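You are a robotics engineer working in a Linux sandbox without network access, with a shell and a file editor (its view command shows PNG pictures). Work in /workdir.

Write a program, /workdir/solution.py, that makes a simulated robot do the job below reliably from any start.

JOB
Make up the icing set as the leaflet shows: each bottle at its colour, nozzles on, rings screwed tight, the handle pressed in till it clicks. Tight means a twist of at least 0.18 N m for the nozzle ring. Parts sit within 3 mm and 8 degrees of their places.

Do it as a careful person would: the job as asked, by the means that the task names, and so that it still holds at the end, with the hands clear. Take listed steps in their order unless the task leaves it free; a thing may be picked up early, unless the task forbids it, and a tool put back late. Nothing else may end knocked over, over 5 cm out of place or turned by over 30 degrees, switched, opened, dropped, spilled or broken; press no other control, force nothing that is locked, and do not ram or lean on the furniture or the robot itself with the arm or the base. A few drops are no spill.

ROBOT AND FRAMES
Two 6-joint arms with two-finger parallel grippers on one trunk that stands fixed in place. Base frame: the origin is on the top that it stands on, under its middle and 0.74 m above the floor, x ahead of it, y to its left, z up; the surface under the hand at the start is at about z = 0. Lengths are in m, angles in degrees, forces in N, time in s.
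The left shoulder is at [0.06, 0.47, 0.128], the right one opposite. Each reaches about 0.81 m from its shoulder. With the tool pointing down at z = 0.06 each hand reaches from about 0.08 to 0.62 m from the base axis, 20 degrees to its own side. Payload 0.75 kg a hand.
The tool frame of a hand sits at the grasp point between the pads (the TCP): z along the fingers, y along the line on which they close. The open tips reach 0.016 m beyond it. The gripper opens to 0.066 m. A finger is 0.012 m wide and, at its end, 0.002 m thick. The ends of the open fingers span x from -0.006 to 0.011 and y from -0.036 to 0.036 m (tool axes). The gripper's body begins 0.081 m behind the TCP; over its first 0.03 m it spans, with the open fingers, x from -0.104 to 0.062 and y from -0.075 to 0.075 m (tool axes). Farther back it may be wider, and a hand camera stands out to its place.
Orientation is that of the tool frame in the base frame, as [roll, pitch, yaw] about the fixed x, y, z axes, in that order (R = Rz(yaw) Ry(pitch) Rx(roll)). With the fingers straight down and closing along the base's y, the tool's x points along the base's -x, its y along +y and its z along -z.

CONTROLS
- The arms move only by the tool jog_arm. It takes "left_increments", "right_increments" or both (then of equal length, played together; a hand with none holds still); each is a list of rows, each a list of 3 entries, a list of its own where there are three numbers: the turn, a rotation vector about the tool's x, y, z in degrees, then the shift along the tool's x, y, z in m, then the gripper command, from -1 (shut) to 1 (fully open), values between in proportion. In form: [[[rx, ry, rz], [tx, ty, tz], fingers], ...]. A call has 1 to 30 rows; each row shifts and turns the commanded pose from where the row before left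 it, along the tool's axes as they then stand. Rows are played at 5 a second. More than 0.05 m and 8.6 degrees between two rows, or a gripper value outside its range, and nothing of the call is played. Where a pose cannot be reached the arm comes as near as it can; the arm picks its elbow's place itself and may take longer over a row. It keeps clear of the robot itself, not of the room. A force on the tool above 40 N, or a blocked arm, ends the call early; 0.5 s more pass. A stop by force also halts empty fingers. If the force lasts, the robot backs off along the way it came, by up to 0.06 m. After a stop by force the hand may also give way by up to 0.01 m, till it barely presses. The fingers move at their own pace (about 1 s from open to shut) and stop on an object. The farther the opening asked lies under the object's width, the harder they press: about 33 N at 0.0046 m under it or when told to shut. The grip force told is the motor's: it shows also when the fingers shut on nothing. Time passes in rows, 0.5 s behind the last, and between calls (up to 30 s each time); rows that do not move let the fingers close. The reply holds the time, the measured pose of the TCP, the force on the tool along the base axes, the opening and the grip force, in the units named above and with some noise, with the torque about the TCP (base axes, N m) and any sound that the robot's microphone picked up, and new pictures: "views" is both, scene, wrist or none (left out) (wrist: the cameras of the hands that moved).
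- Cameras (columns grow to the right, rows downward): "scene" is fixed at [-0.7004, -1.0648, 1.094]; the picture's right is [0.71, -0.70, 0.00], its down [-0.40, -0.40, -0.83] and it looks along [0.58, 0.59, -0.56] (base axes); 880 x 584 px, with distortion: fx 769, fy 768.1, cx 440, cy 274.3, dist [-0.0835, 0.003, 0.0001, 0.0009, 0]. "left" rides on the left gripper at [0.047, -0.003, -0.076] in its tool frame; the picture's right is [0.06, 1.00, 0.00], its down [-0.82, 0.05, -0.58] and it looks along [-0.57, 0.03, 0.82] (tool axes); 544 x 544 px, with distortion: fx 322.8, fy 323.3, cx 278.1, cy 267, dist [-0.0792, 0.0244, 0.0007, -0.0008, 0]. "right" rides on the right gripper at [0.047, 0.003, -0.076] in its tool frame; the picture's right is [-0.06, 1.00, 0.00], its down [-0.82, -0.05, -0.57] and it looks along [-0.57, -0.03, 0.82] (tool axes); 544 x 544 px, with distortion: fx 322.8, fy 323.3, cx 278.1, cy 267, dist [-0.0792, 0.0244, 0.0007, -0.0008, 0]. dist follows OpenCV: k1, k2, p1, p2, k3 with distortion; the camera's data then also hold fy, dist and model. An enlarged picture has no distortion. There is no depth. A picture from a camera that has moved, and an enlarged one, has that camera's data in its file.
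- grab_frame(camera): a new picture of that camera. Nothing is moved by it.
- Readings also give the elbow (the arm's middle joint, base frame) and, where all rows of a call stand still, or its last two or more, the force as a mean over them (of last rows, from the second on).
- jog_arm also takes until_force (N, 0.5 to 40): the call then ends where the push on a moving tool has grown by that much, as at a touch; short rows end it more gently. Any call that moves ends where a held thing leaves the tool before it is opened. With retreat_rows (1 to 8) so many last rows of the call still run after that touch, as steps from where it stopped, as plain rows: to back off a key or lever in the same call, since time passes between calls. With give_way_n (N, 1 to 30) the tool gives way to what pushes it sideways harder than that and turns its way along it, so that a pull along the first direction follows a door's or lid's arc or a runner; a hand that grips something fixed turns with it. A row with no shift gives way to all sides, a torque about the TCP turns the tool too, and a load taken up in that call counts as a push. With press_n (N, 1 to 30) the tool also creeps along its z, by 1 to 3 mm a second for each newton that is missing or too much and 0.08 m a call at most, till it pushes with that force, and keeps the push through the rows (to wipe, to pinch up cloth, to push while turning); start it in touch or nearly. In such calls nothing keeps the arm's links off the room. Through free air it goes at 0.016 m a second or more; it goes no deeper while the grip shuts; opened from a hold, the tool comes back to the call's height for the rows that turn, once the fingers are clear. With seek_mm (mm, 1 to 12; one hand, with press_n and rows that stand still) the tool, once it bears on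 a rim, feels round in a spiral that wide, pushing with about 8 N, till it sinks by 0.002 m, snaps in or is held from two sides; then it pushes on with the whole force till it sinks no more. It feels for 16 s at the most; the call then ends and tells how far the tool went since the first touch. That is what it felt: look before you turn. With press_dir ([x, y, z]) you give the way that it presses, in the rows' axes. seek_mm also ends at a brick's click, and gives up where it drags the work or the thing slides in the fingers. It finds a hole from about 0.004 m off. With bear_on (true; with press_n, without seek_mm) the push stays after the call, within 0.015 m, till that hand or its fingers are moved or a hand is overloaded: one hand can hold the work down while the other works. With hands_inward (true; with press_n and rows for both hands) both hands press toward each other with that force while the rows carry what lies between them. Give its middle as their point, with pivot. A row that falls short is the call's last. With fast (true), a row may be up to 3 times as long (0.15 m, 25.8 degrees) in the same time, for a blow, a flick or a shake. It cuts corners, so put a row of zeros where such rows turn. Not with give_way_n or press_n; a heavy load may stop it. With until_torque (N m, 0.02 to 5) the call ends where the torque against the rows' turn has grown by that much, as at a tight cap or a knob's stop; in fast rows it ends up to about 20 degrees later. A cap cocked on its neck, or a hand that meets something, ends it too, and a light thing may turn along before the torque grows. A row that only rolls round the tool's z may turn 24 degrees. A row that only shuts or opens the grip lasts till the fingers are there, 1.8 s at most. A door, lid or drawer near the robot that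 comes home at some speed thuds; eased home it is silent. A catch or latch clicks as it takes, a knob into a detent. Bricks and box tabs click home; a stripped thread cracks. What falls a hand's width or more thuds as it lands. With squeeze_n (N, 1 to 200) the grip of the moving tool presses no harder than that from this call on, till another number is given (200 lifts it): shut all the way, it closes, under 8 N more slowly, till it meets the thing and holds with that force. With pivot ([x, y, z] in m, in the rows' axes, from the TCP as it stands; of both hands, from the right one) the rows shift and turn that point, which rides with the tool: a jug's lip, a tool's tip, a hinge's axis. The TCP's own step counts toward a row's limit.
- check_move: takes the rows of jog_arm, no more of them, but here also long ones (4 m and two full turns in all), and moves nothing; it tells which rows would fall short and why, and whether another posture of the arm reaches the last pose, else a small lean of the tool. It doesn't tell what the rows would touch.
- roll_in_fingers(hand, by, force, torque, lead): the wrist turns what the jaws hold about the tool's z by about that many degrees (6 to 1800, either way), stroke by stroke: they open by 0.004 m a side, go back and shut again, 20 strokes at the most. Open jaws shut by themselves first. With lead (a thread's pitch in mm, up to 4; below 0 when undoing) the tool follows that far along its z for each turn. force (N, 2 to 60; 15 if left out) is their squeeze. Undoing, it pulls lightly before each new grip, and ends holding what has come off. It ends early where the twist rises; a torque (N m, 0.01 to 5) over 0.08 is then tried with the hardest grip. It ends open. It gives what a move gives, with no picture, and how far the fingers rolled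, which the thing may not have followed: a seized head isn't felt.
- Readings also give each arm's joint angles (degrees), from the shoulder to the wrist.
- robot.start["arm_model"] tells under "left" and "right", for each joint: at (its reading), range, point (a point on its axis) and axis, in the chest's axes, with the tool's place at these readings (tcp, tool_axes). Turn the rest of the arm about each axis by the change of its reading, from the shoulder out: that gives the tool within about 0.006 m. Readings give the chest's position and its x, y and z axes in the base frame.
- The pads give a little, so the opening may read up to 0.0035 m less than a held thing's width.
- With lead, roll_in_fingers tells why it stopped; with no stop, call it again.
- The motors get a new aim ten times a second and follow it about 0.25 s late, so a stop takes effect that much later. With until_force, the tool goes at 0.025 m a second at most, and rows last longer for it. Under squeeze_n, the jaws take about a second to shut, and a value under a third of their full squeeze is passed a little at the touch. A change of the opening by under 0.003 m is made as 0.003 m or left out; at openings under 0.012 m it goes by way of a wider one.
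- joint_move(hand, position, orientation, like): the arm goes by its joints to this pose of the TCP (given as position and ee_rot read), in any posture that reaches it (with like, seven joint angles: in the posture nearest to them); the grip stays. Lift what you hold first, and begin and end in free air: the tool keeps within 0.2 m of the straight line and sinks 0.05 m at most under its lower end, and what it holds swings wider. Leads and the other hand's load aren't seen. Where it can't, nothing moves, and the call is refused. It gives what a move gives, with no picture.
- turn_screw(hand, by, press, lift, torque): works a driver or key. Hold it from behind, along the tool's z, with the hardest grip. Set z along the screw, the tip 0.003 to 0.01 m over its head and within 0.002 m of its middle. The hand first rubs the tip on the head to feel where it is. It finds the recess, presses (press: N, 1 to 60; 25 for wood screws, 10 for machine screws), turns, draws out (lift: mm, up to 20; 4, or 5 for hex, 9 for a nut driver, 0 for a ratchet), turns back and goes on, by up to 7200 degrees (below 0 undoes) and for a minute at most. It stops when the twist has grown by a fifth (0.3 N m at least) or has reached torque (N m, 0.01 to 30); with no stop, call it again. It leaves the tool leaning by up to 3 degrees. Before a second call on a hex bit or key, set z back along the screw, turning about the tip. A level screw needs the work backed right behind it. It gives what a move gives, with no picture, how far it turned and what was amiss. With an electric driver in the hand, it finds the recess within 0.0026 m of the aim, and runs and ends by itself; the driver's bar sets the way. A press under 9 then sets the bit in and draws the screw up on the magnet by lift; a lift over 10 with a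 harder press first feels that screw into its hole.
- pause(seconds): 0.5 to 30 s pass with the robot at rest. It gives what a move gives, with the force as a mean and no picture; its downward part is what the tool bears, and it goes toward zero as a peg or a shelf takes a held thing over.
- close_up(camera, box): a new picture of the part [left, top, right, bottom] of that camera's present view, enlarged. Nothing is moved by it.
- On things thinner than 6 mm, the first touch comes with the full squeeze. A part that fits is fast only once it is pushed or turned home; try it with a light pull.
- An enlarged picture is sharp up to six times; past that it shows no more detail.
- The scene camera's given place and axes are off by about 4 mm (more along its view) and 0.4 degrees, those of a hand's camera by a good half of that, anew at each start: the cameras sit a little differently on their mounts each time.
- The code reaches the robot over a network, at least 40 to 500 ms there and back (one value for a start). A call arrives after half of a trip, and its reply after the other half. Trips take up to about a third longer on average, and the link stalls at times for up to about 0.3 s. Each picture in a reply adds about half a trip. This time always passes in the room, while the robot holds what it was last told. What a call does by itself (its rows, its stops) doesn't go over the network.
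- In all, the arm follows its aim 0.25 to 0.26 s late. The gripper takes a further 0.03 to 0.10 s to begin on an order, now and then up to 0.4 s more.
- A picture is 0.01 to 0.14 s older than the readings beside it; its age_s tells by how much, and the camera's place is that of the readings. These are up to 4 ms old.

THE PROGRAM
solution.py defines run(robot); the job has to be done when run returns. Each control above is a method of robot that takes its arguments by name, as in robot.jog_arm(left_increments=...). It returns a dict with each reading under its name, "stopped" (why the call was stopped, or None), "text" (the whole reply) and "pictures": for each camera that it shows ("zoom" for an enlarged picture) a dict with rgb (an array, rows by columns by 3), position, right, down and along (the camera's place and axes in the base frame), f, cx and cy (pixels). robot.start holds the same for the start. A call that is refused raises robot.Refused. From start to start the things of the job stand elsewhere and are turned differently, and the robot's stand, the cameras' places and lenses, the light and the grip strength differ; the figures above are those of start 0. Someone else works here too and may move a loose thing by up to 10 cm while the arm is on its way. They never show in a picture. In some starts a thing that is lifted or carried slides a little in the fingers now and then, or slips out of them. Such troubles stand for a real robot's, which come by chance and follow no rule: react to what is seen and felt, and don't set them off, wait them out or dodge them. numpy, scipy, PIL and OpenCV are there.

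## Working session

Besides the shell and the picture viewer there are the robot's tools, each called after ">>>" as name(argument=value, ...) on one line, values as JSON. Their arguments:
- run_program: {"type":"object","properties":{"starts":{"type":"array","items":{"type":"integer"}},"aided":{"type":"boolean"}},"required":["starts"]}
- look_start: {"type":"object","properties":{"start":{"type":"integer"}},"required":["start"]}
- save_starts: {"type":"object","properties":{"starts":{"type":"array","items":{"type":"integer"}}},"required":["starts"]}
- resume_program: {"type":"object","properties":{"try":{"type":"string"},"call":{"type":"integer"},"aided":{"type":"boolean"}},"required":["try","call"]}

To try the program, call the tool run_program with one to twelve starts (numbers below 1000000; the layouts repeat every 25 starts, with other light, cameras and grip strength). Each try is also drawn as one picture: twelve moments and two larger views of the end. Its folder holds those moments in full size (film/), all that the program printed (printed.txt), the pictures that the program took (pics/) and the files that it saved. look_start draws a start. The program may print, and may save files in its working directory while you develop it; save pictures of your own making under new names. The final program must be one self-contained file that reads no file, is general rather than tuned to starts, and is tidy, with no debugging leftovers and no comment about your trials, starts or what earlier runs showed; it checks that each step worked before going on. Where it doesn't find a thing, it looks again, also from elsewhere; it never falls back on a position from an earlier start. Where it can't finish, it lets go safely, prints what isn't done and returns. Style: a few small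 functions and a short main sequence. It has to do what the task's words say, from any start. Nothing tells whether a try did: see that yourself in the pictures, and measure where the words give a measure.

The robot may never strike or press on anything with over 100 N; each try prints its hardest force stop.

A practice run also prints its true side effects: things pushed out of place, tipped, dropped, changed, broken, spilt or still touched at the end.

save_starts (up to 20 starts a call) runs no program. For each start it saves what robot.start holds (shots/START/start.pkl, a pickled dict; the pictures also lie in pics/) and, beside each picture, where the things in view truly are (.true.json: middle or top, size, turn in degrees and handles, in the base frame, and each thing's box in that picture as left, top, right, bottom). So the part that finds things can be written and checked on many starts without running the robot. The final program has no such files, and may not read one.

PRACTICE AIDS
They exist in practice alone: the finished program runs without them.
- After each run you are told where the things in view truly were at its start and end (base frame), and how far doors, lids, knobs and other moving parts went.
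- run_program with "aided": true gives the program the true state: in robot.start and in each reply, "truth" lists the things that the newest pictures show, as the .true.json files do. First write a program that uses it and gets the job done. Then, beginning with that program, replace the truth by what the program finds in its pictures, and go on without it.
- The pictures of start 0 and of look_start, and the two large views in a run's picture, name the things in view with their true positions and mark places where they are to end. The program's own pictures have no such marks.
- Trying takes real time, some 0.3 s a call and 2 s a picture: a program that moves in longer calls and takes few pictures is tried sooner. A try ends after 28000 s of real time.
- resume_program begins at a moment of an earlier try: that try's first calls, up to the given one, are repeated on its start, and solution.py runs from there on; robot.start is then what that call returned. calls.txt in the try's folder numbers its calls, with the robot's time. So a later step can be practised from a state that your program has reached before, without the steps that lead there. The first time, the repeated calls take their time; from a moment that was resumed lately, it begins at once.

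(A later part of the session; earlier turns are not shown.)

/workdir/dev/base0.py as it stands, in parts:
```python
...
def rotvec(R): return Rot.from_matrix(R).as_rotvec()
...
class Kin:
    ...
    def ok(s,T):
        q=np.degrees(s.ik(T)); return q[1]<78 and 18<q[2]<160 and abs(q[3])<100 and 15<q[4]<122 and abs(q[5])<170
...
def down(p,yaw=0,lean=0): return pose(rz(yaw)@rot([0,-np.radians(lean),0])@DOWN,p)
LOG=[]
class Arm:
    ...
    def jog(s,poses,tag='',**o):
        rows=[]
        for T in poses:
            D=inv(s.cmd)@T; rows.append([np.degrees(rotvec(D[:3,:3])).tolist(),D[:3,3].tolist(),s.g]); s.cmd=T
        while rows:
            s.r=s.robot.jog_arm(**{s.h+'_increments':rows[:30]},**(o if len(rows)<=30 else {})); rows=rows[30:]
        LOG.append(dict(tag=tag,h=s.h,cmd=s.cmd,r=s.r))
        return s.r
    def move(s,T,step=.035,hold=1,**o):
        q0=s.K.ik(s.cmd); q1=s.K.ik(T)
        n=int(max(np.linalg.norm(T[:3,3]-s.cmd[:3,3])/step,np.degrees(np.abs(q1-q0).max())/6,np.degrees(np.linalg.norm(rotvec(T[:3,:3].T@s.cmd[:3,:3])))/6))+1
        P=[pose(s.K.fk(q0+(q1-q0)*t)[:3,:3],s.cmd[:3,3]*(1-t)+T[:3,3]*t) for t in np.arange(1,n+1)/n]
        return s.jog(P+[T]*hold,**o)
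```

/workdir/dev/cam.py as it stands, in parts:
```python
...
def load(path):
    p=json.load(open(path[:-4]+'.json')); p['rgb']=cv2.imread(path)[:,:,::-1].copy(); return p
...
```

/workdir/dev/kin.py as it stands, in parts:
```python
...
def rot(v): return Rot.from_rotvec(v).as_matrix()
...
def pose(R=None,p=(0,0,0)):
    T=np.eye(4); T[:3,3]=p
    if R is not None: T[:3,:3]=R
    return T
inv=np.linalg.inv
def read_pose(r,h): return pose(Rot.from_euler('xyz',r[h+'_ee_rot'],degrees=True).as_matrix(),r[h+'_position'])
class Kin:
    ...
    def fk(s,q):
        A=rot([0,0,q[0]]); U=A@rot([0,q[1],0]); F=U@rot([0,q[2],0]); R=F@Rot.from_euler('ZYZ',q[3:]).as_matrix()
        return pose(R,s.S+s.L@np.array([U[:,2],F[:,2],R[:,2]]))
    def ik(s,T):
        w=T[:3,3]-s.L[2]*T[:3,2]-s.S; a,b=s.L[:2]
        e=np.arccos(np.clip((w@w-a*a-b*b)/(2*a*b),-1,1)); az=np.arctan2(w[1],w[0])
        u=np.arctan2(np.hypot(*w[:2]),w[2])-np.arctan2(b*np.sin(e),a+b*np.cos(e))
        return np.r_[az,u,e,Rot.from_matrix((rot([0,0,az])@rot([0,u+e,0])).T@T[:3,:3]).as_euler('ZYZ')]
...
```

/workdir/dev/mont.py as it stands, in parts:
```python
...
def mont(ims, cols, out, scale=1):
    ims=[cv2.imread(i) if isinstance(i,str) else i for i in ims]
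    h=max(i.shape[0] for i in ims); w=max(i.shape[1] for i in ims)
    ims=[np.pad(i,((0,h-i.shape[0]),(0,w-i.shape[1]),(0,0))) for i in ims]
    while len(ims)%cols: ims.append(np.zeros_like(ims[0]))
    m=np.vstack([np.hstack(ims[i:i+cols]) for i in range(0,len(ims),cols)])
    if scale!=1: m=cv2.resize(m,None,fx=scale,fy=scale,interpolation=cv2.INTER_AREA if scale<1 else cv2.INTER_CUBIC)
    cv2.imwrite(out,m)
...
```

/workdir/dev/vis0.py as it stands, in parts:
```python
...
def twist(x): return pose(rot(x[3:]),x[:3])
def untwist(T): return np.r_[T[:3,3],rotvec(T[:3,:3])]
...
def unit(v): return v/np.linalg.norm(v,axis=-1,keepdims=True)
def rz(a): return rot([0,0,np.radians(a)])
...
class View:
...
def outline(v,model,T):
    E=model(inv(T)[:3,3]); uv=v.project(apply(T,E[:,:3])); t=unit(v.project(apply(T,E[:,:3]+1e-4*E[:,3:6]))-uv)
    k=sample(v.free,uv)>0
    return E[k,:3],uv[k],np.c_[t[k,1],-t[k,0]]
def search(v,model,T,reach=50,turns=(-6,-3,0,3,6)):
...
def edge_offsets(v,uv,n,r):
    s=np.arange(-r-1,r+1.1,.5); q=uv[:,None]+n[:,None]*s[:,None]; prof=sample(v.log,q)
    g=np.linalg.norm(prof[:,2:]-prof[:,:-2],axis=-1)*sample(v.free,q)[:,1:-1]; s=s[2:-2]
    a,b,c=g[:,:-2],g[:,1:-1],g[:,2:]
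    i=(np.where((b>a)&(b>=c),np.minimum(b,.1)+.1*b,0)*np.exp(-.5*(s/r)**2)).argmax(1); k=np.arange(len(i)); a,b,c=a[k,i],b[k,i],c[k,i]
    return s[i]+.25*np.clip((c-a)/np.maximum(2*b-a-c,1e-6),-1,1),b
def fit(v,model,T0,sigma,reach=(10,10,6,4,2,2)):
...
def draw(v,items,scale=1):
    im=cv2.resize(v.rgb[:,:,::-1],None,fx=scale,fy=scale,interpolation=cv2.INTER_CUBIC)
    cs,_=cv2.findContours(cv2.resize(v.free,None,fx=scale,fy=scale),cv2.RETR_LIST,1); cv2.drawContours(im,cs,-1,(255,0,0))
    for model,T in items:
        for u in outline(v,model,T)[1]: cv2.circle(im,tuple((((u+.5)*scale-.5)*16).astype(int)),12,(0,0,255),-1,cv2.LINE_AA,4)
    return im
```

View /workdir/dev/m.png

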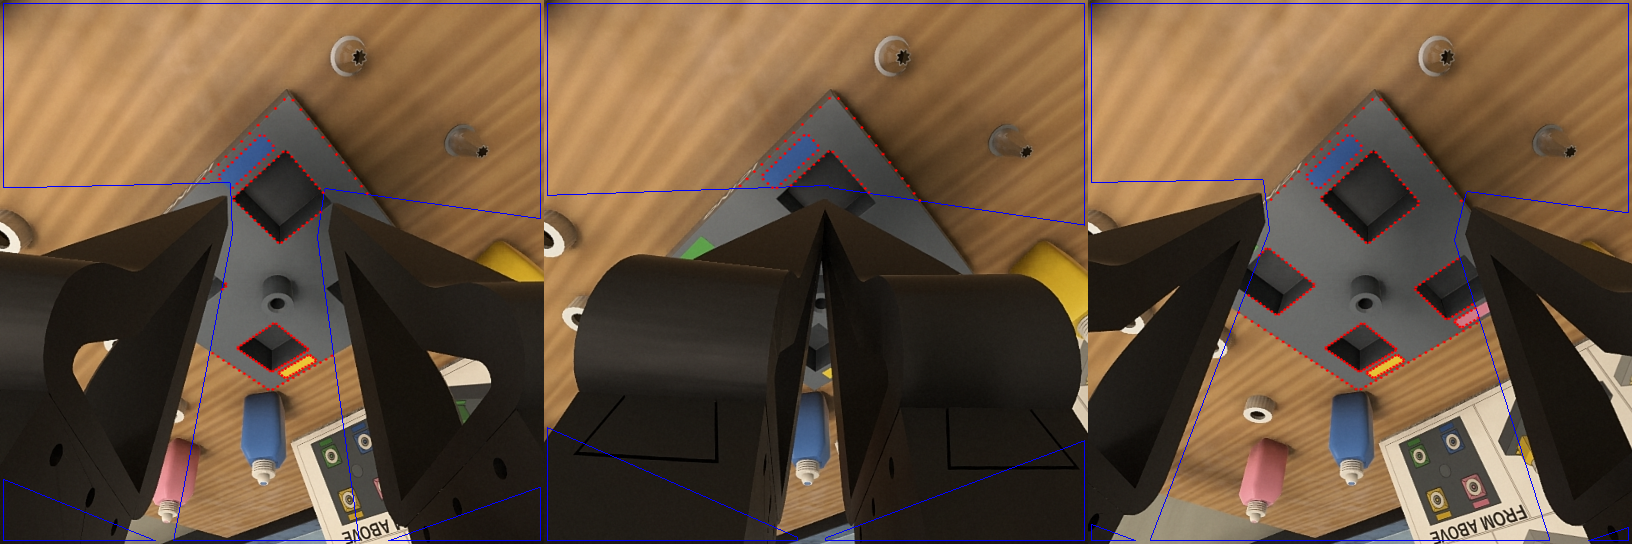

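```bash
cd /workdir; cat > dev/a6.py <<'E'
import sys,pickle; sys.path.insert(0,'dev')
from vis0 import *
from scipy.optimize import least_squares
np.set_printoptions(precision=2,suppress=True,linewidth=200)
D=pickle.load(open('dev/cal.pkl','rb'))
def grav(K,q):
    # lever of the hand's weight about each joint
    def com(q):
        T=K.fk(q); A=rot([0,0,q[0]]); U=A@rot([0,q[1],0]); F=U@rot([0,q[2],0])
        return 1.0*(T[2,3]-.11*T[2,2])+.8*(K.L[0]*U[2,2]+.17*F[2,2])+.9*.2*U[2,2]
    return np.array([-(com(q+e)-com(q))/1e-5 for e in np.eye(6)*1e-5])
for s in(12,37):
  for h in('left','right'):
    L=[d for d in D[s,h] if d['tag']=='rand']+[d for d in D[s,h] if d['tag']=='back'][:1]
    K=L[0]['K']; M=[untwist(inv(inv(L[0]['tool'])@L[0]['cam'])@inv(d['tool'])@d['cam']) for d in L]
    mount=inv(L[0]['tool'])@L[0]['cam']@twist(np.mean(M,0))
    Q=[K.ik(d['cam']@inv(mount)) for d in L]; G=[grav(K,q) for q in Q]
    print(s,h,'mount sd',np.std(M,0)*1000)
    for name,sig in dict(off=[.05]*6+[1e-7]*6+[1e-7]*6,sag=[.05]*6+[.05]*6+[1e-7]*6,play=[.05]*6+[.05]*6+[.01]*6).items():
        sig=np.r_[sig,[.002]*3,[.004]*3,.0003,.0003,.005]
        def err(x):
            C=pose(rz(-93+np.degrees(x[26])),[.296+x[24],-.035+x[25],0])
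            return np.array([untwist(inv(d['T'])@inv(K.fk(q+x[:6]+x[6:12]*g+x[12:18]*np.tanh(g/.005))@mount@twist(x[18:24]))@C) for d,q,g in zip(L,Q,G)])
        U=[np.linalg.cholesky(inv(inv(d['H'])+np.diag([.0002]*3+[.001]*3)**2)).T for d in L]
        r=least_squares(lambda y:np.r_[np.concatenate([u@e for u,e in zip(U,err(y*sig))]),y],np.zeros(27)); x=r.x*sig
        print('  ',name,round(r.cost,1),'rms',err(x).std(0)*1000,'off',np.degrees(x[:6]),'sag',np.degrees(x[7:11]),'play',np.degrees(x[13:17]),'mount',x[18:24]*1000)
E
python3 dev/a6.py
```

```text
12 left mount sd [0.14 0.19 0.17 0.82 0.63 0.68]
   off 50.0 rms [0.28 0.17 0.26 1.61 2.19 0.83] off [-0.07  0.11 -0.08  0.52  0.42  3.52] sag [-0.  0. -0. -0.] play [-0.  0.  0.  0.] mount [-0.25 -1.53 -3.34 -3.02 -2.54 -1.24]
   sag 40.2 rms [0.22 0.19 0.19 2.   2.16 0.7 ] off [-0.07  0.18 -0.18  0.51  0.54  3.51] sag [-0.11 -0.15  2.21  2.64] play [-0.  0.  0. -0.] mount [-0.26 -2.26 -2.43 -3.35 -2.6  -1.28]
   play 39.3 rms [0.22 0.2  0.19 2.03 2.16 0.72] off [-0.06  0.17 -0.02  0.51  0.54  3.51] sag [-0.11 -0.49  1.2   2.22] play [ 0.01 -0.    0.02  0.01] mount [-0.26 -2.27 -2.45 -3.44 -2.63 -1.3 ]
12 right mount sd [0.14 0.15 0.14 0.89 0.67 0.78]
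   off 222.6 rms [0.38 0.28 0.41 2.27 1.37 1.01] off [-1.16 -0.06 -0.39  4.53 -0.63 -0.33] sag [0. 0. 0. 0.] play [ 0.  0.  0. -0.] mount [-1.08  0.16 -0.14 -3.21 -0.26  0.02]
   sag 131.9 rms [0.36 0.33 0.32 2.27 2.16 0.87] off [-1.17 -1.24  0.58  4.5  -0.51 -0.4 ] sag [ 0.83 -1.47  8.64  5.56] play [-0. -0. -0.  0.] mount [-1.32 -0.68  1.81  0.29  0.05  0.28]
   play 130.7 rms [0.36 0.32 0.31 2.17 2.21 0.85] off [-1.17 -1.2   0.55  4.5  -0.52 -0.38] sag [ 0.82 -1.42  9.65  4.78] play [-0.05  0.02 -0.03  0.01] mount [-1.28 -0.64  1.82  0.34  0.02  0.25]
37 left mount sd [0.14 0.16 0.14 0.83 0.86 0.92]
   off 46.7 rms [0.37 0.17 0.27 1.64 2.37 0.85] off [-0.07  0.15 -0.18  0.53  0.48  3.64] sag [-0. -0.  0. -0.] play [0. 0. 0. 0.] mount [ 0.39  0.29  2.75 -2.55 -2.37 -1.26]
   sag 39.7 rms [0.32 0.19 0.24 1.86 2.25 0.81] off [-0.07  0.14  0.24  0.52  0.54  3.63] sag [-0.05 -1.12  1.91  3.15] play [ 0. -0.  0.  0.] mount [ 0.39 -0.3   3.47 -2.8  -2.43 -1.3 ]
   play 38.9 rms [0.32 0.21 0.24 1.86 2.25 0.82] off [-0.06  0.13  0.34  0.52  0.54  3.63] sag [-0.05 -1.35  0.8   3.06] play [0.01 0.01 0.02 0.01] mount [ 0.38 -0.31  3.46 -2.86 -2.46 -1.32]
37 right mount sd [0.19 0.18 0.11 0.84 0.75 0.55]
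   off 221.3 rms [0.33 0.29 0.42 2.74 1.32 0.99] off [-1.17 -0.09 -0.43  4.54 -0.6  -0.55] sag [ 0. -0.  0.  0.] play [-0.  0.  0. -0.] mount [-1.22 -0.9   4.59  0.77  4.48  3.35]
   sag 136.6 rms [0.34 0.36 0.33 2.8  1.92 0.9 ] off [-1.19 -1.26  0.65  4.51 -0.51 -0.63] sag [ 0.88 -1.64  7.45  5.15] play [ 0.  0. -0.  0.] mount [-1.45 -1.53  6.12  4.01  4.8   3.61]
   play 134.8 rms [0.34 0.33 0.32 2.72 1.99 0.89] off [-1.18 -1.23  0.62  4.51 -0.53 -0.61] sag [ 0.87 -1.56  8.55  3.85] play [-0.05  0.02 -0.03  0.02] mount [-1.42 -1.48  6.13  4.14  4.76  3.58]
```

```bash
cd /workdir
cat > dev/a7.py <<'E'
import sys,pickle; sys.path.insert(0,'dev')
from vis0 import *
np.set_printoptions(precision=2,suppress=True,linewidth=200)
for s in(12,37):
  start,log=pickle.load(open(f'runs/008_start{s}/log.pkl','rb'))
  for h in('left','right'):
    K=Kin(start,h); L=[l for l in log if l['h']==h]; E=[];V=[]
    for a,b in zip(L,L[1:]):
        q0,q1=K.ik(a['cmd']),K.ik(b['cmd']); t=.9
        qp=K.ik(pose(K.fk(q0+(q1-q0)*t)[:3,:3],a['cmd'][:3,3]*(1-t)+b['cmd'][:3,3]*t))
        E.append(np.degrees(q1-K.ik(read_pose(b['r'],h))));V.append(np.degrees(q1-qp))
    E=np.array(E);V=np.array(V); print(s,h)
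    for sg in(1,-1): print('  ',sg,' '.join('%5.2f+-%.2f'%(E[sg*V[:,j]>.2,j].mean(),E[sg*V[:,j]>.2,j].std()) for j in range(6)))
E
python3 dev/a7.py
```

```text
12 left
   1  0.07+-0.35  0.63+-0.13  0.14+-0.26 -0.03+-0.24  0.18+-0.21  0.24+-0.37
   -1  0.20+-0.12 -0.78+-0.28 -0.65+-0.30 -0.38+-0.22 -0.12+-0.18 -0.02+-0.16
12 right
   1  0.06+-0.10  0.23+-0.19  0.36+-0.20  0.33+-0.14  0.30+-0.20  0.20+-0.13
   -1 -0.15+-0.16 -0.98+-0.16 -0.51+-0.28  0.06+-0.17 -0.30+-0.23 -0.15+-0.21
37 left
   1  0.03+-0.32  0.46+-0.17  0.33+-0.21 -0.07+-0.25  0.04+-0.20  0.10+-0.30
   -1  0.14+-0.11 -0.89+-0.26 -0.40+-0.32 -0.33+-0.18 -0.22+-0.20 -0.13+-0.15
37 right
   1  0.09+-0.10  0.31+-0.12  0.34+-0.26  0.33+-0.14  0.33+-0.18  0.20+-0.19
   -1 -0.11+-0.25 -0.84+-0.23 -0.60+-0.17  0.06+-0.19 -0.16+-0.27 -0.09+-0.23
```

```bash
cd /workdir; cp dev/base0.py solution.py; cat >> solution.py <<'E'
DB=np.radians([.08,.6,.4,.15,.2,.13])
def run(robot):
    t0=time.time()
    L,R=Arm(robot,'left'),Arm(robot,'right')
    R.move(down([.3,-.45,.25]))
    rng=np.random.default_rng(1); A=L; K=A.K; out=[]
    n=0
    while n<8:
        T=down([rng.uniform(.2,.36),rng.uniform(-.15,.15),.125],rng.uniform(-90,-30),rng.choice([0,0,25]))
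        up=pose(None,[0,0,.03])@T
        if not K.ok(up): continue
        n+=1
        for mode in 'ACW':
            A.move(pose(None,[-.02,.04,0])@up); A.move(up); 
            A.move(T,step=.01)
            p=DB*np.sign(K.ik(T)-K.ik(up)); E=[]
            for i in range(6):
                M=A.T(); e=T[:3,3]-M[:3,3]; E.append(np.r_[e*1000,np.degrees(np.linalg.norm(rotvec(T[:3,:3]@M[:3,:3].T)))])
                if i==5: break
                if mode=='A': A.jog([pose(None,e)@A.cmd]*2,tag='A')
                if mode=='W':
                    e=A.cmd[:3,:3].T@(e*[1,1,0]); w=np.cross([0,0,.2],e)/.04
                    A.jog([A.cmd@pose(rot(w),rot(w)@[0,0,.2]-[0,0,.2])]*2,tag='W')
                if mode=='C':
                    q=K.ik(M); d=K.ik(pose(M[:3,:3],T[:3,3]))-q
                    dc=d+np.where(np.abs(d)>.2*DB,np.sign(d)*np.maximum(0,.8*DB-p*np.sign(d)),0)
                    A.jog([K.fk(K.ik(A.cmd)+dc)]*2,tag='C')
                    dq=K.ik(A.T())-q; p=np.clip(p+dc-dq,-DB,DB)
            out.append((mode,np.degrees(K.ik(T)),np.array(E)))
    pickle.dump((robot.start,LOG,out),open('log.pkl','wb'))
    print(time.time()-t0)
E
```

```text
(no output)
```

>>> run_program(starts=[12], aided=true)

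```text
start 12: the program ran to its end; ended at 232 s after 193 calls; force stops 0; side effects: none; picture: runs/009_start12/film.png
truly, at the start (base frame, m): icing caddy middle [0.296, -0.035, 0.031], turned -93.0 degrees; pink icing bottle middle [0.43, -0.379, 0.049], turned 94.0 degrees; star nozzle middle [0.219, 0.11, 0.016], turned -154.0 degrees; yellow icing bottle middle [0.449, 0.105, 0.049], turned -75.0 degrees; star nozzle middle [0.164, 0.262, 0.016], turned 36.0 degrees; blue icing bottle middle [0.439, -0.203, 0.049], turned -34.0 degrees; star nozzle middle [0.319, 0.137, 0.016], turned 11.0 degrees; green icing bottle middle [0.454, 0.28, 0.049], turned -144.0 degrees; star nozzle middle [0.248, 0.207, 0.016], turned 82.0 degrees; nozzle ring middle [0.107, -0.171, 0.009], turned 138.0 degrees; nozzle ring middle [0.168, -0.241, 0.009], turned -60.0 degrees; nozzle ring middle [0.247, -0.215, 0.009], turned 42.0 degrees; nozzle ring middle [0.355, -0.29, 0.009], turned 171.0 degrees; caddy handle middle [0.376, 0.288, 0.012], turned -147.0 degrees; handle block middle [0.28, 0.29, 0.014], turned -90.0 degrees; icing set leaflet middle [0.642, -0.045, 0.133], turned -93.0 degrees
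truly, at the end (base frame, m): icing caddy middle [0.296, -0.035, 0.031], turned -93.0 degrees; pink icing bottle middle [0.43, -0.379, 0.049], turned 94.0 degrees; star nozzle middle [0.219, 0.11, 0.016], turned -154.0 degrees; yellow icing bottle middle [0.449, 0.105, 0.049], turned -75.0 degrees; star nozzle middle [0.164, 0.262, 0.016], turned 36.0 degrees; blue icing bottle middle [0.439, -0.203, 0.049], turned -34.0 degrees; star nozzle middle [0.319, 0.137, 0.016], turned 11.0 degrees; green icing bottle middle [0.454, 0.28, 0.049], turned -144.0 degrees; star nozzle middle [0.248, 0.207, 0.016], turned 82.0 degrees; nozzle ring middle [0.107, -0.171, 0.009], turned 138.0 degrees; nozzle ring middle [0.168, -0.241, 0.009], turned -60.0 degrees; nozzle ring middle [0.247, -0.215, 0.009], turned 42.0 degrees; nozzle ring middle [0.355, -0.29, 0.009], turned 171.0 degrees; caddy handle middle [0.376, 0.288, 0.012], turned -147.0 degrees; handle block middle [0.28, 0.29, 0.014], turned -90.0 degrees; icing set leaflet middle [0.642, -0.045, 0.133], turned -93.0 degrees
150.12840294837952
```

```bash
cd /workdir; cat > dev/a8.py <<'E'
import sys,pickle,glob; sys.path.insert(0,'dev')
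from vis0 import *
np.set_printoptions(precision=1,suppress=True,linewidth=200)
start,log,out=pickle.load(open(sorted(glob.glob('runs/*/log.pkl'))[-1],'rb'))
for m in 'ACW':
    for mode,q,E in out:
        if mode==m: print(m,int(q[2]),'xy',np.hypot(E[:,0],E[:,1]),'z',E[:,2],'rot',E[[0,-1],3])
E
python3 dev/a8.py
```

```text
A 104 xy [1.1 0.7 0.6 0.5 0.5 0.8] z [-5.2 -0.6 -0.1  0.8  0.8  0.9] rot [0.9 0.8]
A 72 xy [1.5 0.7 0.9 0.9 0.9 0.7] z [-6.4  0.1  0.2  0.7  0.7  0.9] rot [0.7 0.6]
A 81 xy [1.5 0.2 0.2 0.7 1.2 1.3] z [-6.4  0.7  1.1  1.4  1.6  1. ] rot [0.9 0.4]
A 60 xy [1.5 0.4 0.2 0.2 0.2 0.2] z [-6.4 -0.2  0.7  0.7  0.7  0.7] rot [0.7 0.7]
A 47 xy [1.2 0.4 0.4 0.5 0.8 0.8] z [-5.9  0.3  0.3  0.8  1.   1. ] rot [0.7 0.7]
A 75 xy [0.8 1.1 0.1 0.4 0.4 1.1] z [-6.2  0.6  0.9  0.9  0.9  1.4] rot [0.8 0.5]
A 76 xy [2.6 1.  0.4 0.4 0.5 1.1] z [-5.4 -0.8  1.1  1.1  1.2  1.6] rot [0.8 0.5]
A 92 xy [1.7 0.1 0.1 0.2 0.2 0.4] z [-4.  -0.5 -0.5  0.5  1.4  1.4] rot [1.  0.8]
C 104 xy [1.6 1.  1.1 1.3 0.3 1.4] z [-5.9  0.3  1.8  0.8 -0.8 -0.6] rot [0.9 0.6]
C 72 xy [2.  0.5 0.7 0.9 0.9 0.3] z [-5.9 -0.5  0.3  0.6  0.7 -0.1] rot [0.7 0.5]
C 81 xy [2.3 1.6 2.2 0.9 0.1 0.1] z [-6.6  1.   2.  -0.1 -0.3 -0.3] rot [0.9 0.4]
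C 60 xy [1.5 0.7 1.5 1.4 0.7 0.2] z [-6.2 -0.1  2.4  1.   0.9 -1.5] rot [0.7 0.6]
C 47 xy [0.8 0.5 0.6 1.  1.  0.9] z [-3.5 -1.6  1.8 -0.2 -0.2 -0.2] rot [0.6 0.4]
C 75 xy [1.8 0.8 1.8 1.3 0.3 0.2] z [-5.6  0.1  1.2  0.8  0.3  0.3] rot [0.8 0.7]
C 76 xy [2.1 1.1 1.6 1.7 0.4 0.7] z [-5.5  0.3  2.3  1.6 -0.4  1.5] rot [0.9 0.6]
C 92 xy [0.1 0.5 0.5 1.3 0.4 0.6] z [-4.9  0.5  1.1  1.4  0.6 -0.2] rot [1.  0.5]
W 104 xy [1.  0.7 0.7 0.7 0.6 0.6] z [-5.5 -5.4 -5.3 -5.3 -4.3 -4.3] rot [0.7 0.5]
W 72 xy [2.2 1.1 1.1 0.2 0.2 0.2] z [-6.5 -4.1 -3.3 -3.6 -3.6 -3.6] rot [0.7 0.9]
W 81 xy [0.8 0.9 0.9 1.6 0.5 0.5] z [-6.9 -5.9 -5.1 -5.1 -5.1 -5.1] rot [1.  0.9]
W 60 xy [2.3 0.5 0.5 1.2 1.3 0.7] z [-5.5 -4.  -4.  -4.3 -2.8 -3.3] rot [0.8 1.1]
W 47 xy [0.7 0.4 0.4 0.4 0.3 0.3] z [-5.1 -4.1 -4.3 -4.3 -4.3 -4.3] rot [0.7 0.7]
W 75 xy [1.  1.  1.  1.5 0.6 0.6] z [-6.  -5.3 -3.8 -3.9 -3.7 -3.7] rot [0.8 1.1]
W 76 xy [2.2 0.1 0.3 0.3 0.4 0.4] z [-5.9 -5.4 -5.1 -5.1 -5.1 -5.1] rot [0.7 0.8]
W 92 xy [0.9 1.  0.9 0.8 0.4 0.3] z [-4.3 -2.9 -3.  -3.  -2.9 -2.9] rot [1. 1.]
```

```bash
cd /workdir
cat > dev/shape0.py <<'E'
from vis0 import *
class Solid:
    def __init__(s,profile,corner=None,step=.002):
        a=(np.arange(32)+.5)*np.pi/16; u=np.c_[np.cos(a),np.sin(a)]
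        V=np.array([np.c_[np.sign(u)*(r-(corner or r))+u*(corner or r)*1.003,np.full(32,z)] for r,z in profile])/1000
        along=np.roll(V,-1,1)-V; up=np.diff(V,axis=0); N=unit(np.cross(along[:-1],up)); cap=np.tile([0,0,1.],(1,32,1)); NN=np.r_[-cap,N,cap]
        s.vertices=V.reshape(-1,3); s.normals=np.r_[N.reshape(-1,3),[[0,0,1],[0,0,-1]]]; s.offsets=(s.vertices@s.normals.T).max(0)
        E=np.r_[np.c_[V,along,NN[:-1],NN[1:]],np.c_[V[:-1],up,N,np.roll(N,1,1)]].reshape(-1,12); rows=[]
        for e in E:
            n=int(np.linalg.norm(e[3:6])/step+.8)
            rows+=[np.r_[e[:3]+e[3:6]*(i+.5)/n,unit(e[3:6]),e[6:]] for i in range(n)]
        s.E=np.array(rows); s.sharp=(s.E[:,6:9]*s.E[:,9:]).sum(1)<.3
    def edges(s,eye):
        d=eye-s.E[:,:3]; a,b=(d*s.E[:,6:9]).sum(1)>0,(d*s.E[:,9:]).sum(1)>0
        return s.E[(a!=b)|(a&s.sharp),:6]
    def hides(s,P,eye,margin=-.0002):
        gap=s.offsets+margin-P@s.normals.T; rate=(eye-P)@s.normals.T; t=gap/np.where(rate==0,1e-12,rate)
        return np.where(rate<0,t,0).max(1).clip(0)<np.where(rate>=0,t,1).min(1).clip(None,1)
def circle(r,z,n=32):
    a=np.arange(n)*2*np.pi/n; c,s=np.cos(a),np.sin(a); return np.c_[c*r/1000,s*r/1000,a*0+z/1000,-s,c,a*0]
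class Shape:
    def __init__(s,solids,marks=()): s.solids=solids; s.marks=list(marks)
    def __call__(s,eye):
        E=np.vstack([o.edges(eye) for o in s.solids]+s.marks)
        for o in s.solids: E=E[~o.hides(E[:,:3],eye)]
        return E
E
cat > dev/a9.py <<'E'
import sys,glob; sys.path.insert(0,'dev')
from shape0 import *; from cam import load; from mont import mont
np.set_printoptions(precision=1,suppress=True,linewidth=200)
BOT=Shape([Solid([(20,0),(23,3),(23,66),(16,78)],4),Solid([(13,78),(13,90)]),Solid([(7,90),(7,94),(4,98)])],[circle(3,98.4)])
NOZ=Shape([Solid([(11.5,0),(11.5,1)]),Solid([(9,1),(9,11),(4.2,32)])])
RING=Shape([Solid([(17.7,0),(17.7,18)])],[circle(9.8,18)])
HAN=Shape([Solid([(3.5,0),(5,2),(5,106)]),Solid([(9,20),(9,28)]),Solid([(9,106),(15,113),(15,126),(10,132)])])
Z1=sorted(glob.glob('runs/005_start1/pics/*zoom.png')); Z9=sorted(glob.glob('runs/004_start9/pics/*zoom.png'))
def lying(c,yaw): R=rz(yaw)@rot([0,np.radians(86),0]); return pose(R,c-R@[0,0,.066])
ims=[]
for f,m,T in[(Z1[3],BOT,pose(rz(-26),[.411,.108,0])),(Z1[2],NOZ,pose(None,[.185,-.04,0])),(Z9[6],RING,pose(None,[.186,-.292,0])),(Z9[7],HAN,lying(np.array([.297,.353,.012]),-38))]:
    p=load(f); k=8; sm=dict(p,rgb=cv2.resize(p['rgb'][:576],None,fx=1/k,fy=1/k,interpolation=cv2.INTER_AREA),f=p['f']/k,cx=(p['cx']+.5)/k-.5,cy=(p['cy']+.5)/k-.5)
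    v=View(sm); T=search(v,m,inv(v.read)@T,25,(0,)); T=fit(v,m,T,[.002]*3+[.2 if m is HAN else .003]*3,(4,3,2,2))[0]
    v=View(p); T=fit(v,m,T,[.0002]*3+[.002]*3)[0]; ims.append(draw(v,[(m,T)]))
mont(ims,2,'dev/m.png')
E
rm dev/m.png; python3 dev/a9.py
```

```text
(no output)
```

View /workdir/dev/m.png

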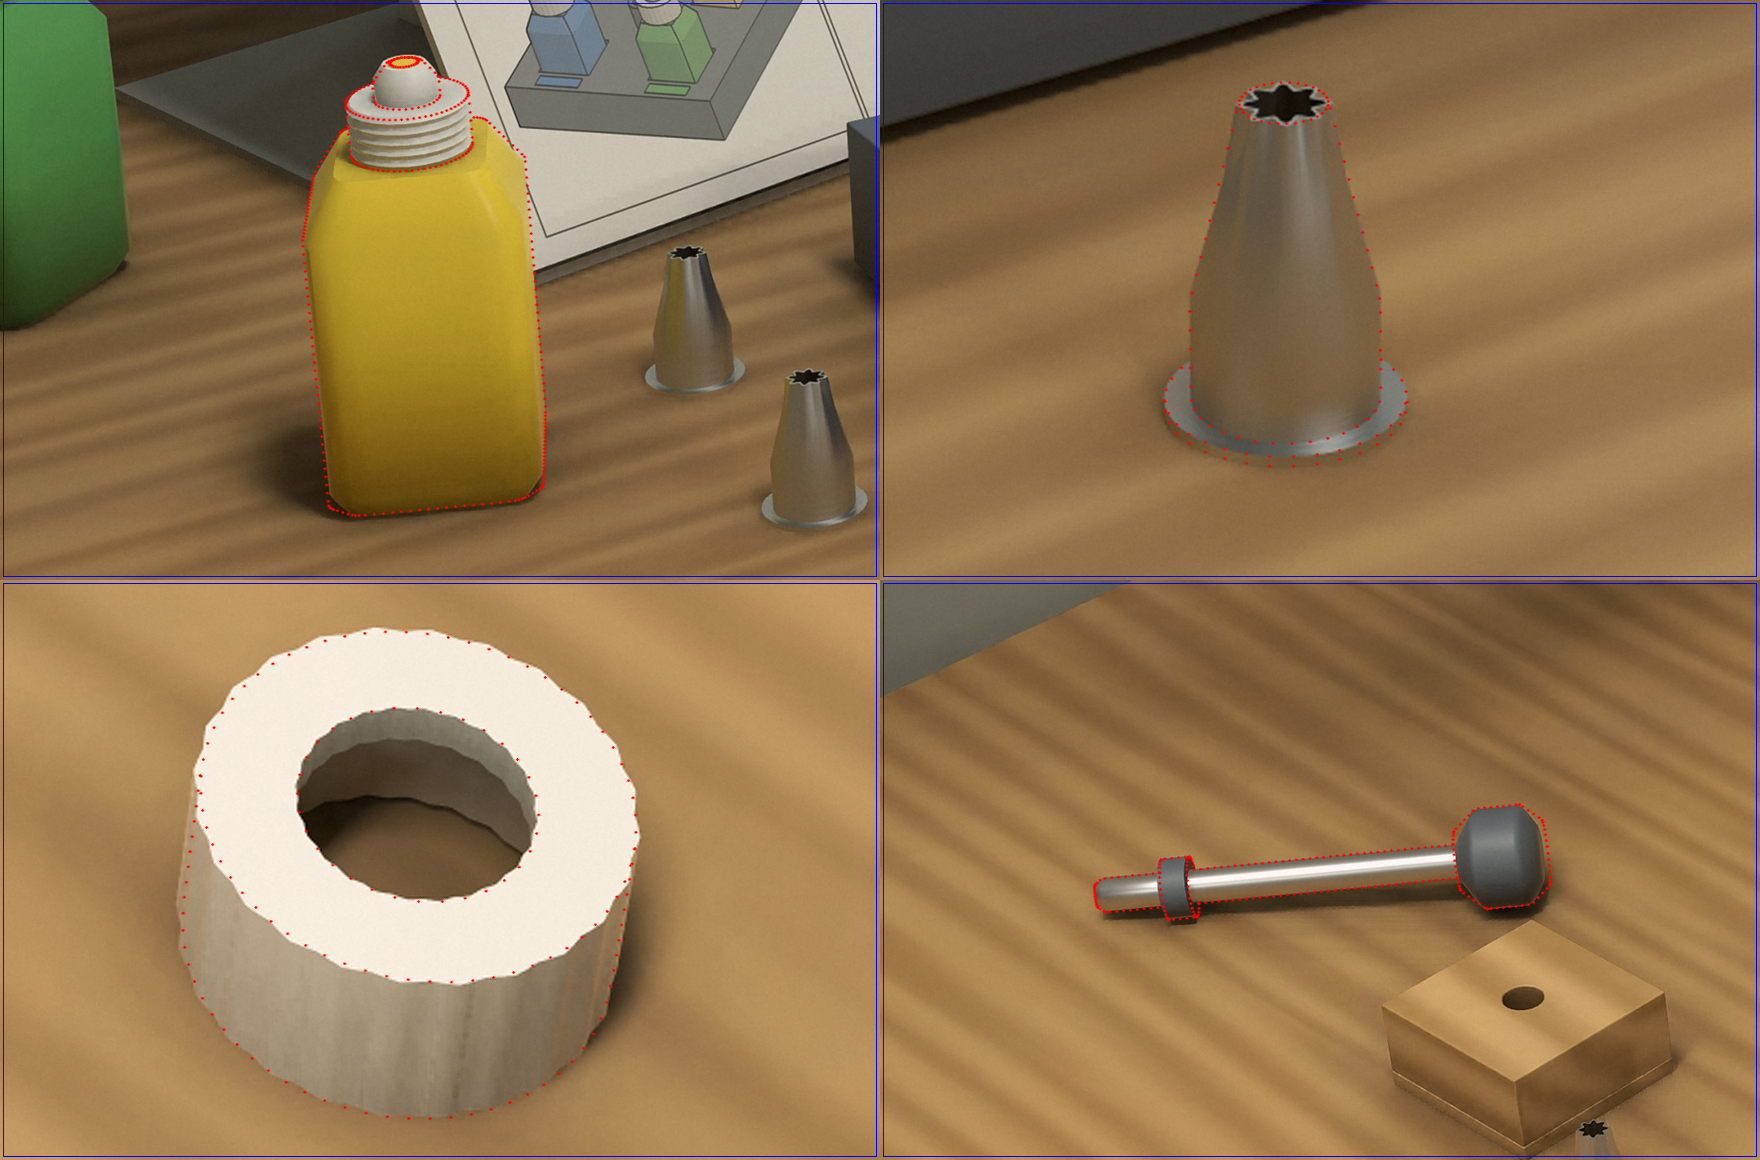

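```bash
cd /workdir; cat > dev/a10.py <<'E'
import sys,glob; sys.path.insert(0,'dev')
from shape0 import *; from cam import load; from mont import mont
from scipy.optimize import least_squares; from scipy.spatial import cKDTree; from functools import lru_cache
np.set_printoptions(precision=2,suppress=True,linewidth=200)
Z1=sorted(glob.glob('runs/005_start1/pics/*zoom.png')); Z9=sorted(glob.glob('runs/004_start9/pics/*zoom.png'))
def lying(c,yaw): R=rz(yaw)@rot([0,np.radians(86),0]); return pose(R,c-R@[0,0,.066])
def bot(a): return Shape([Solid([(a[0],0),(23,a[1]),(23,a[2]),(a[3],a[4])],a[5]),Solid([(a[6],a[4]),(a[6],a[7])]),Solid([(a[8],a[7]),(a[8],a[9]),(a[10],98)])],[circle(a[11],98.4)])
def noz(a): return Shape([Solid([(a[0],a[1]),(a[0],a[2]),(a[3],32)])],[circle(11.5,a[1])])
def ring(a): return Shape([Solid([(a[0],0),(a[0],18)])],[circle(a[1],18)])
def han(a): return Shape([Solid([(a[0],0),(a[1],a[2]),(a[1],110)]),Solid([(a[3],a[4]),(a[3],a[5])]),Solid([(a[6],a[7]),(15,a[8]),(15,a[9]),(a[10],132)])])
U=lambda x,y,w=0:pose(rz(w),[x,y,0])
ims=[]
for mk,a,obs in[(bot,[19,4,66,16,78,4,13,90,7,94,4,3],[(Z1[3],U(.411,.108,-26)),(Z1[4],U(.433,-.321,40)),(Z1[5],U(.571,.151,-146)),(Z9[3],U(.453,.013,-112)),(Z9[5],U(.408,.167,-10))]),
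  (noz,[9,1,11,4.2],[(Z1[2],U(.185,-.04)),(Z9[2],U(.252,.093)),(Z1[3],U(.419,.041))]),(ring,[17.7,9.8],[(Z9[6],U(.186,-.292)),(Z1[6],U(.099,-.21))]),(han,[3.5,5,2,9,20,28,9,106,113,126,10],[(Z9[7],lying(np.array([.297,.353,.012]),-38))])]:
    a=np.array(a,float); a0=a.copy(); V=[];TT=[]; M=lru_cache(50)(mk); m=mk(a)
    for f,T in obs:
        p=load(f); k=8; sm=dict(p,rgb=cv2.resize(p['rgb'][:576],None,fx=1/k,fy=1/k,interpolation=cv2.INTER_AREA),f=p['f']/k,cx=(p['cx']+.5)/k-.5,cy=(p['cy']+.5)/k-.5)
        v=View(sm); T=search(v,m,inv(v.read)@T,25,(0,)); T=fit(v,m,T,[.002]*3+[.2 if mk is han else .003]*3,(4,3,2,2))[0]
        v=View(p); v.log*=2; V.append(v); TT.append(fit(v,m,T,[.0002]*3+[.002]*3)[0])
    for r in(8,5,3):
        pts=[]
        for v,T in zip(V,TT):
            P,uv,n=outline(v,M(tuple(a)),T); d,g=edge_offsets(v,uv,n,r); pts.append((uv+n*d[:,None])[g>.05])
        def f(x):
            out=[(x[:len(a)]-a0)*.5,x[len(a):]*.3]
            for i,(v,T,q) in enumerate(zip(V,TT,pts)):
                P,uv,n=outline(v,M(tuple(x[:len(a)])),T@twist(x[len(a)+6*i:][:6]*[.001,.001,.001,.003,.003,.003])); j=cKDTree(uv).query(q)[1]; out.append(((q-uv[j])*n[j]).sum(1)*np.sign(n[j]@[1,.37]))
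            return np.concatenate(out)
        s=least_squares(f,np.r_[a,np.zeros(6*len(V))],loss='cauchy',max_nfev=8); a=s.x[:len(a)]
        TT=[T@twist(s.x[len(a)+6*i:][:6]*[.001,.001,.001,.003,.003,.003]) for i,T in enumerate(TT)]
    print(mk.__name__,a,np.median(abs(s.fun)).round(2),[round(np.linalg.norm(T[:3,3])/np.linalg.norm((inv(v.read)@o[1])[:3,3]),3) for v,T,o in zip(V,TT,obs)])
    if mk is bot: ims=[draw(V[i],[(M(tuple(a)),TT[i])])[:,240:640] for i in(1,2,3,4)]
mont(ims,4,'dev/m.png')
E
rm dev/m.png; python3 dev/a10.py
```

```text
bot [20.65  4.5  65.44 15.15 79.02  6.37 13.   89.18  6.54 95.43  5.03  3.58] 0.36 [np.float64(0.998), np.float64(1.001), np.float64(0.994), np.float64(1.0), np.float64(1.003)]
noz [ 8.97  1.28 12.04  3.62] 0.34 [np.float64(0.994), np.float64(1.0), np.float64(1.001)]
ring [18.68 10.02] 0.75 [np.float64(1.033), np.float64(1.024)]
han [  3.33   5.01   2.38   8.98  19.9   27.96   5.81 107.66 113.77 127.66   8.88] 0.13 [np.float64(1.008)]
```

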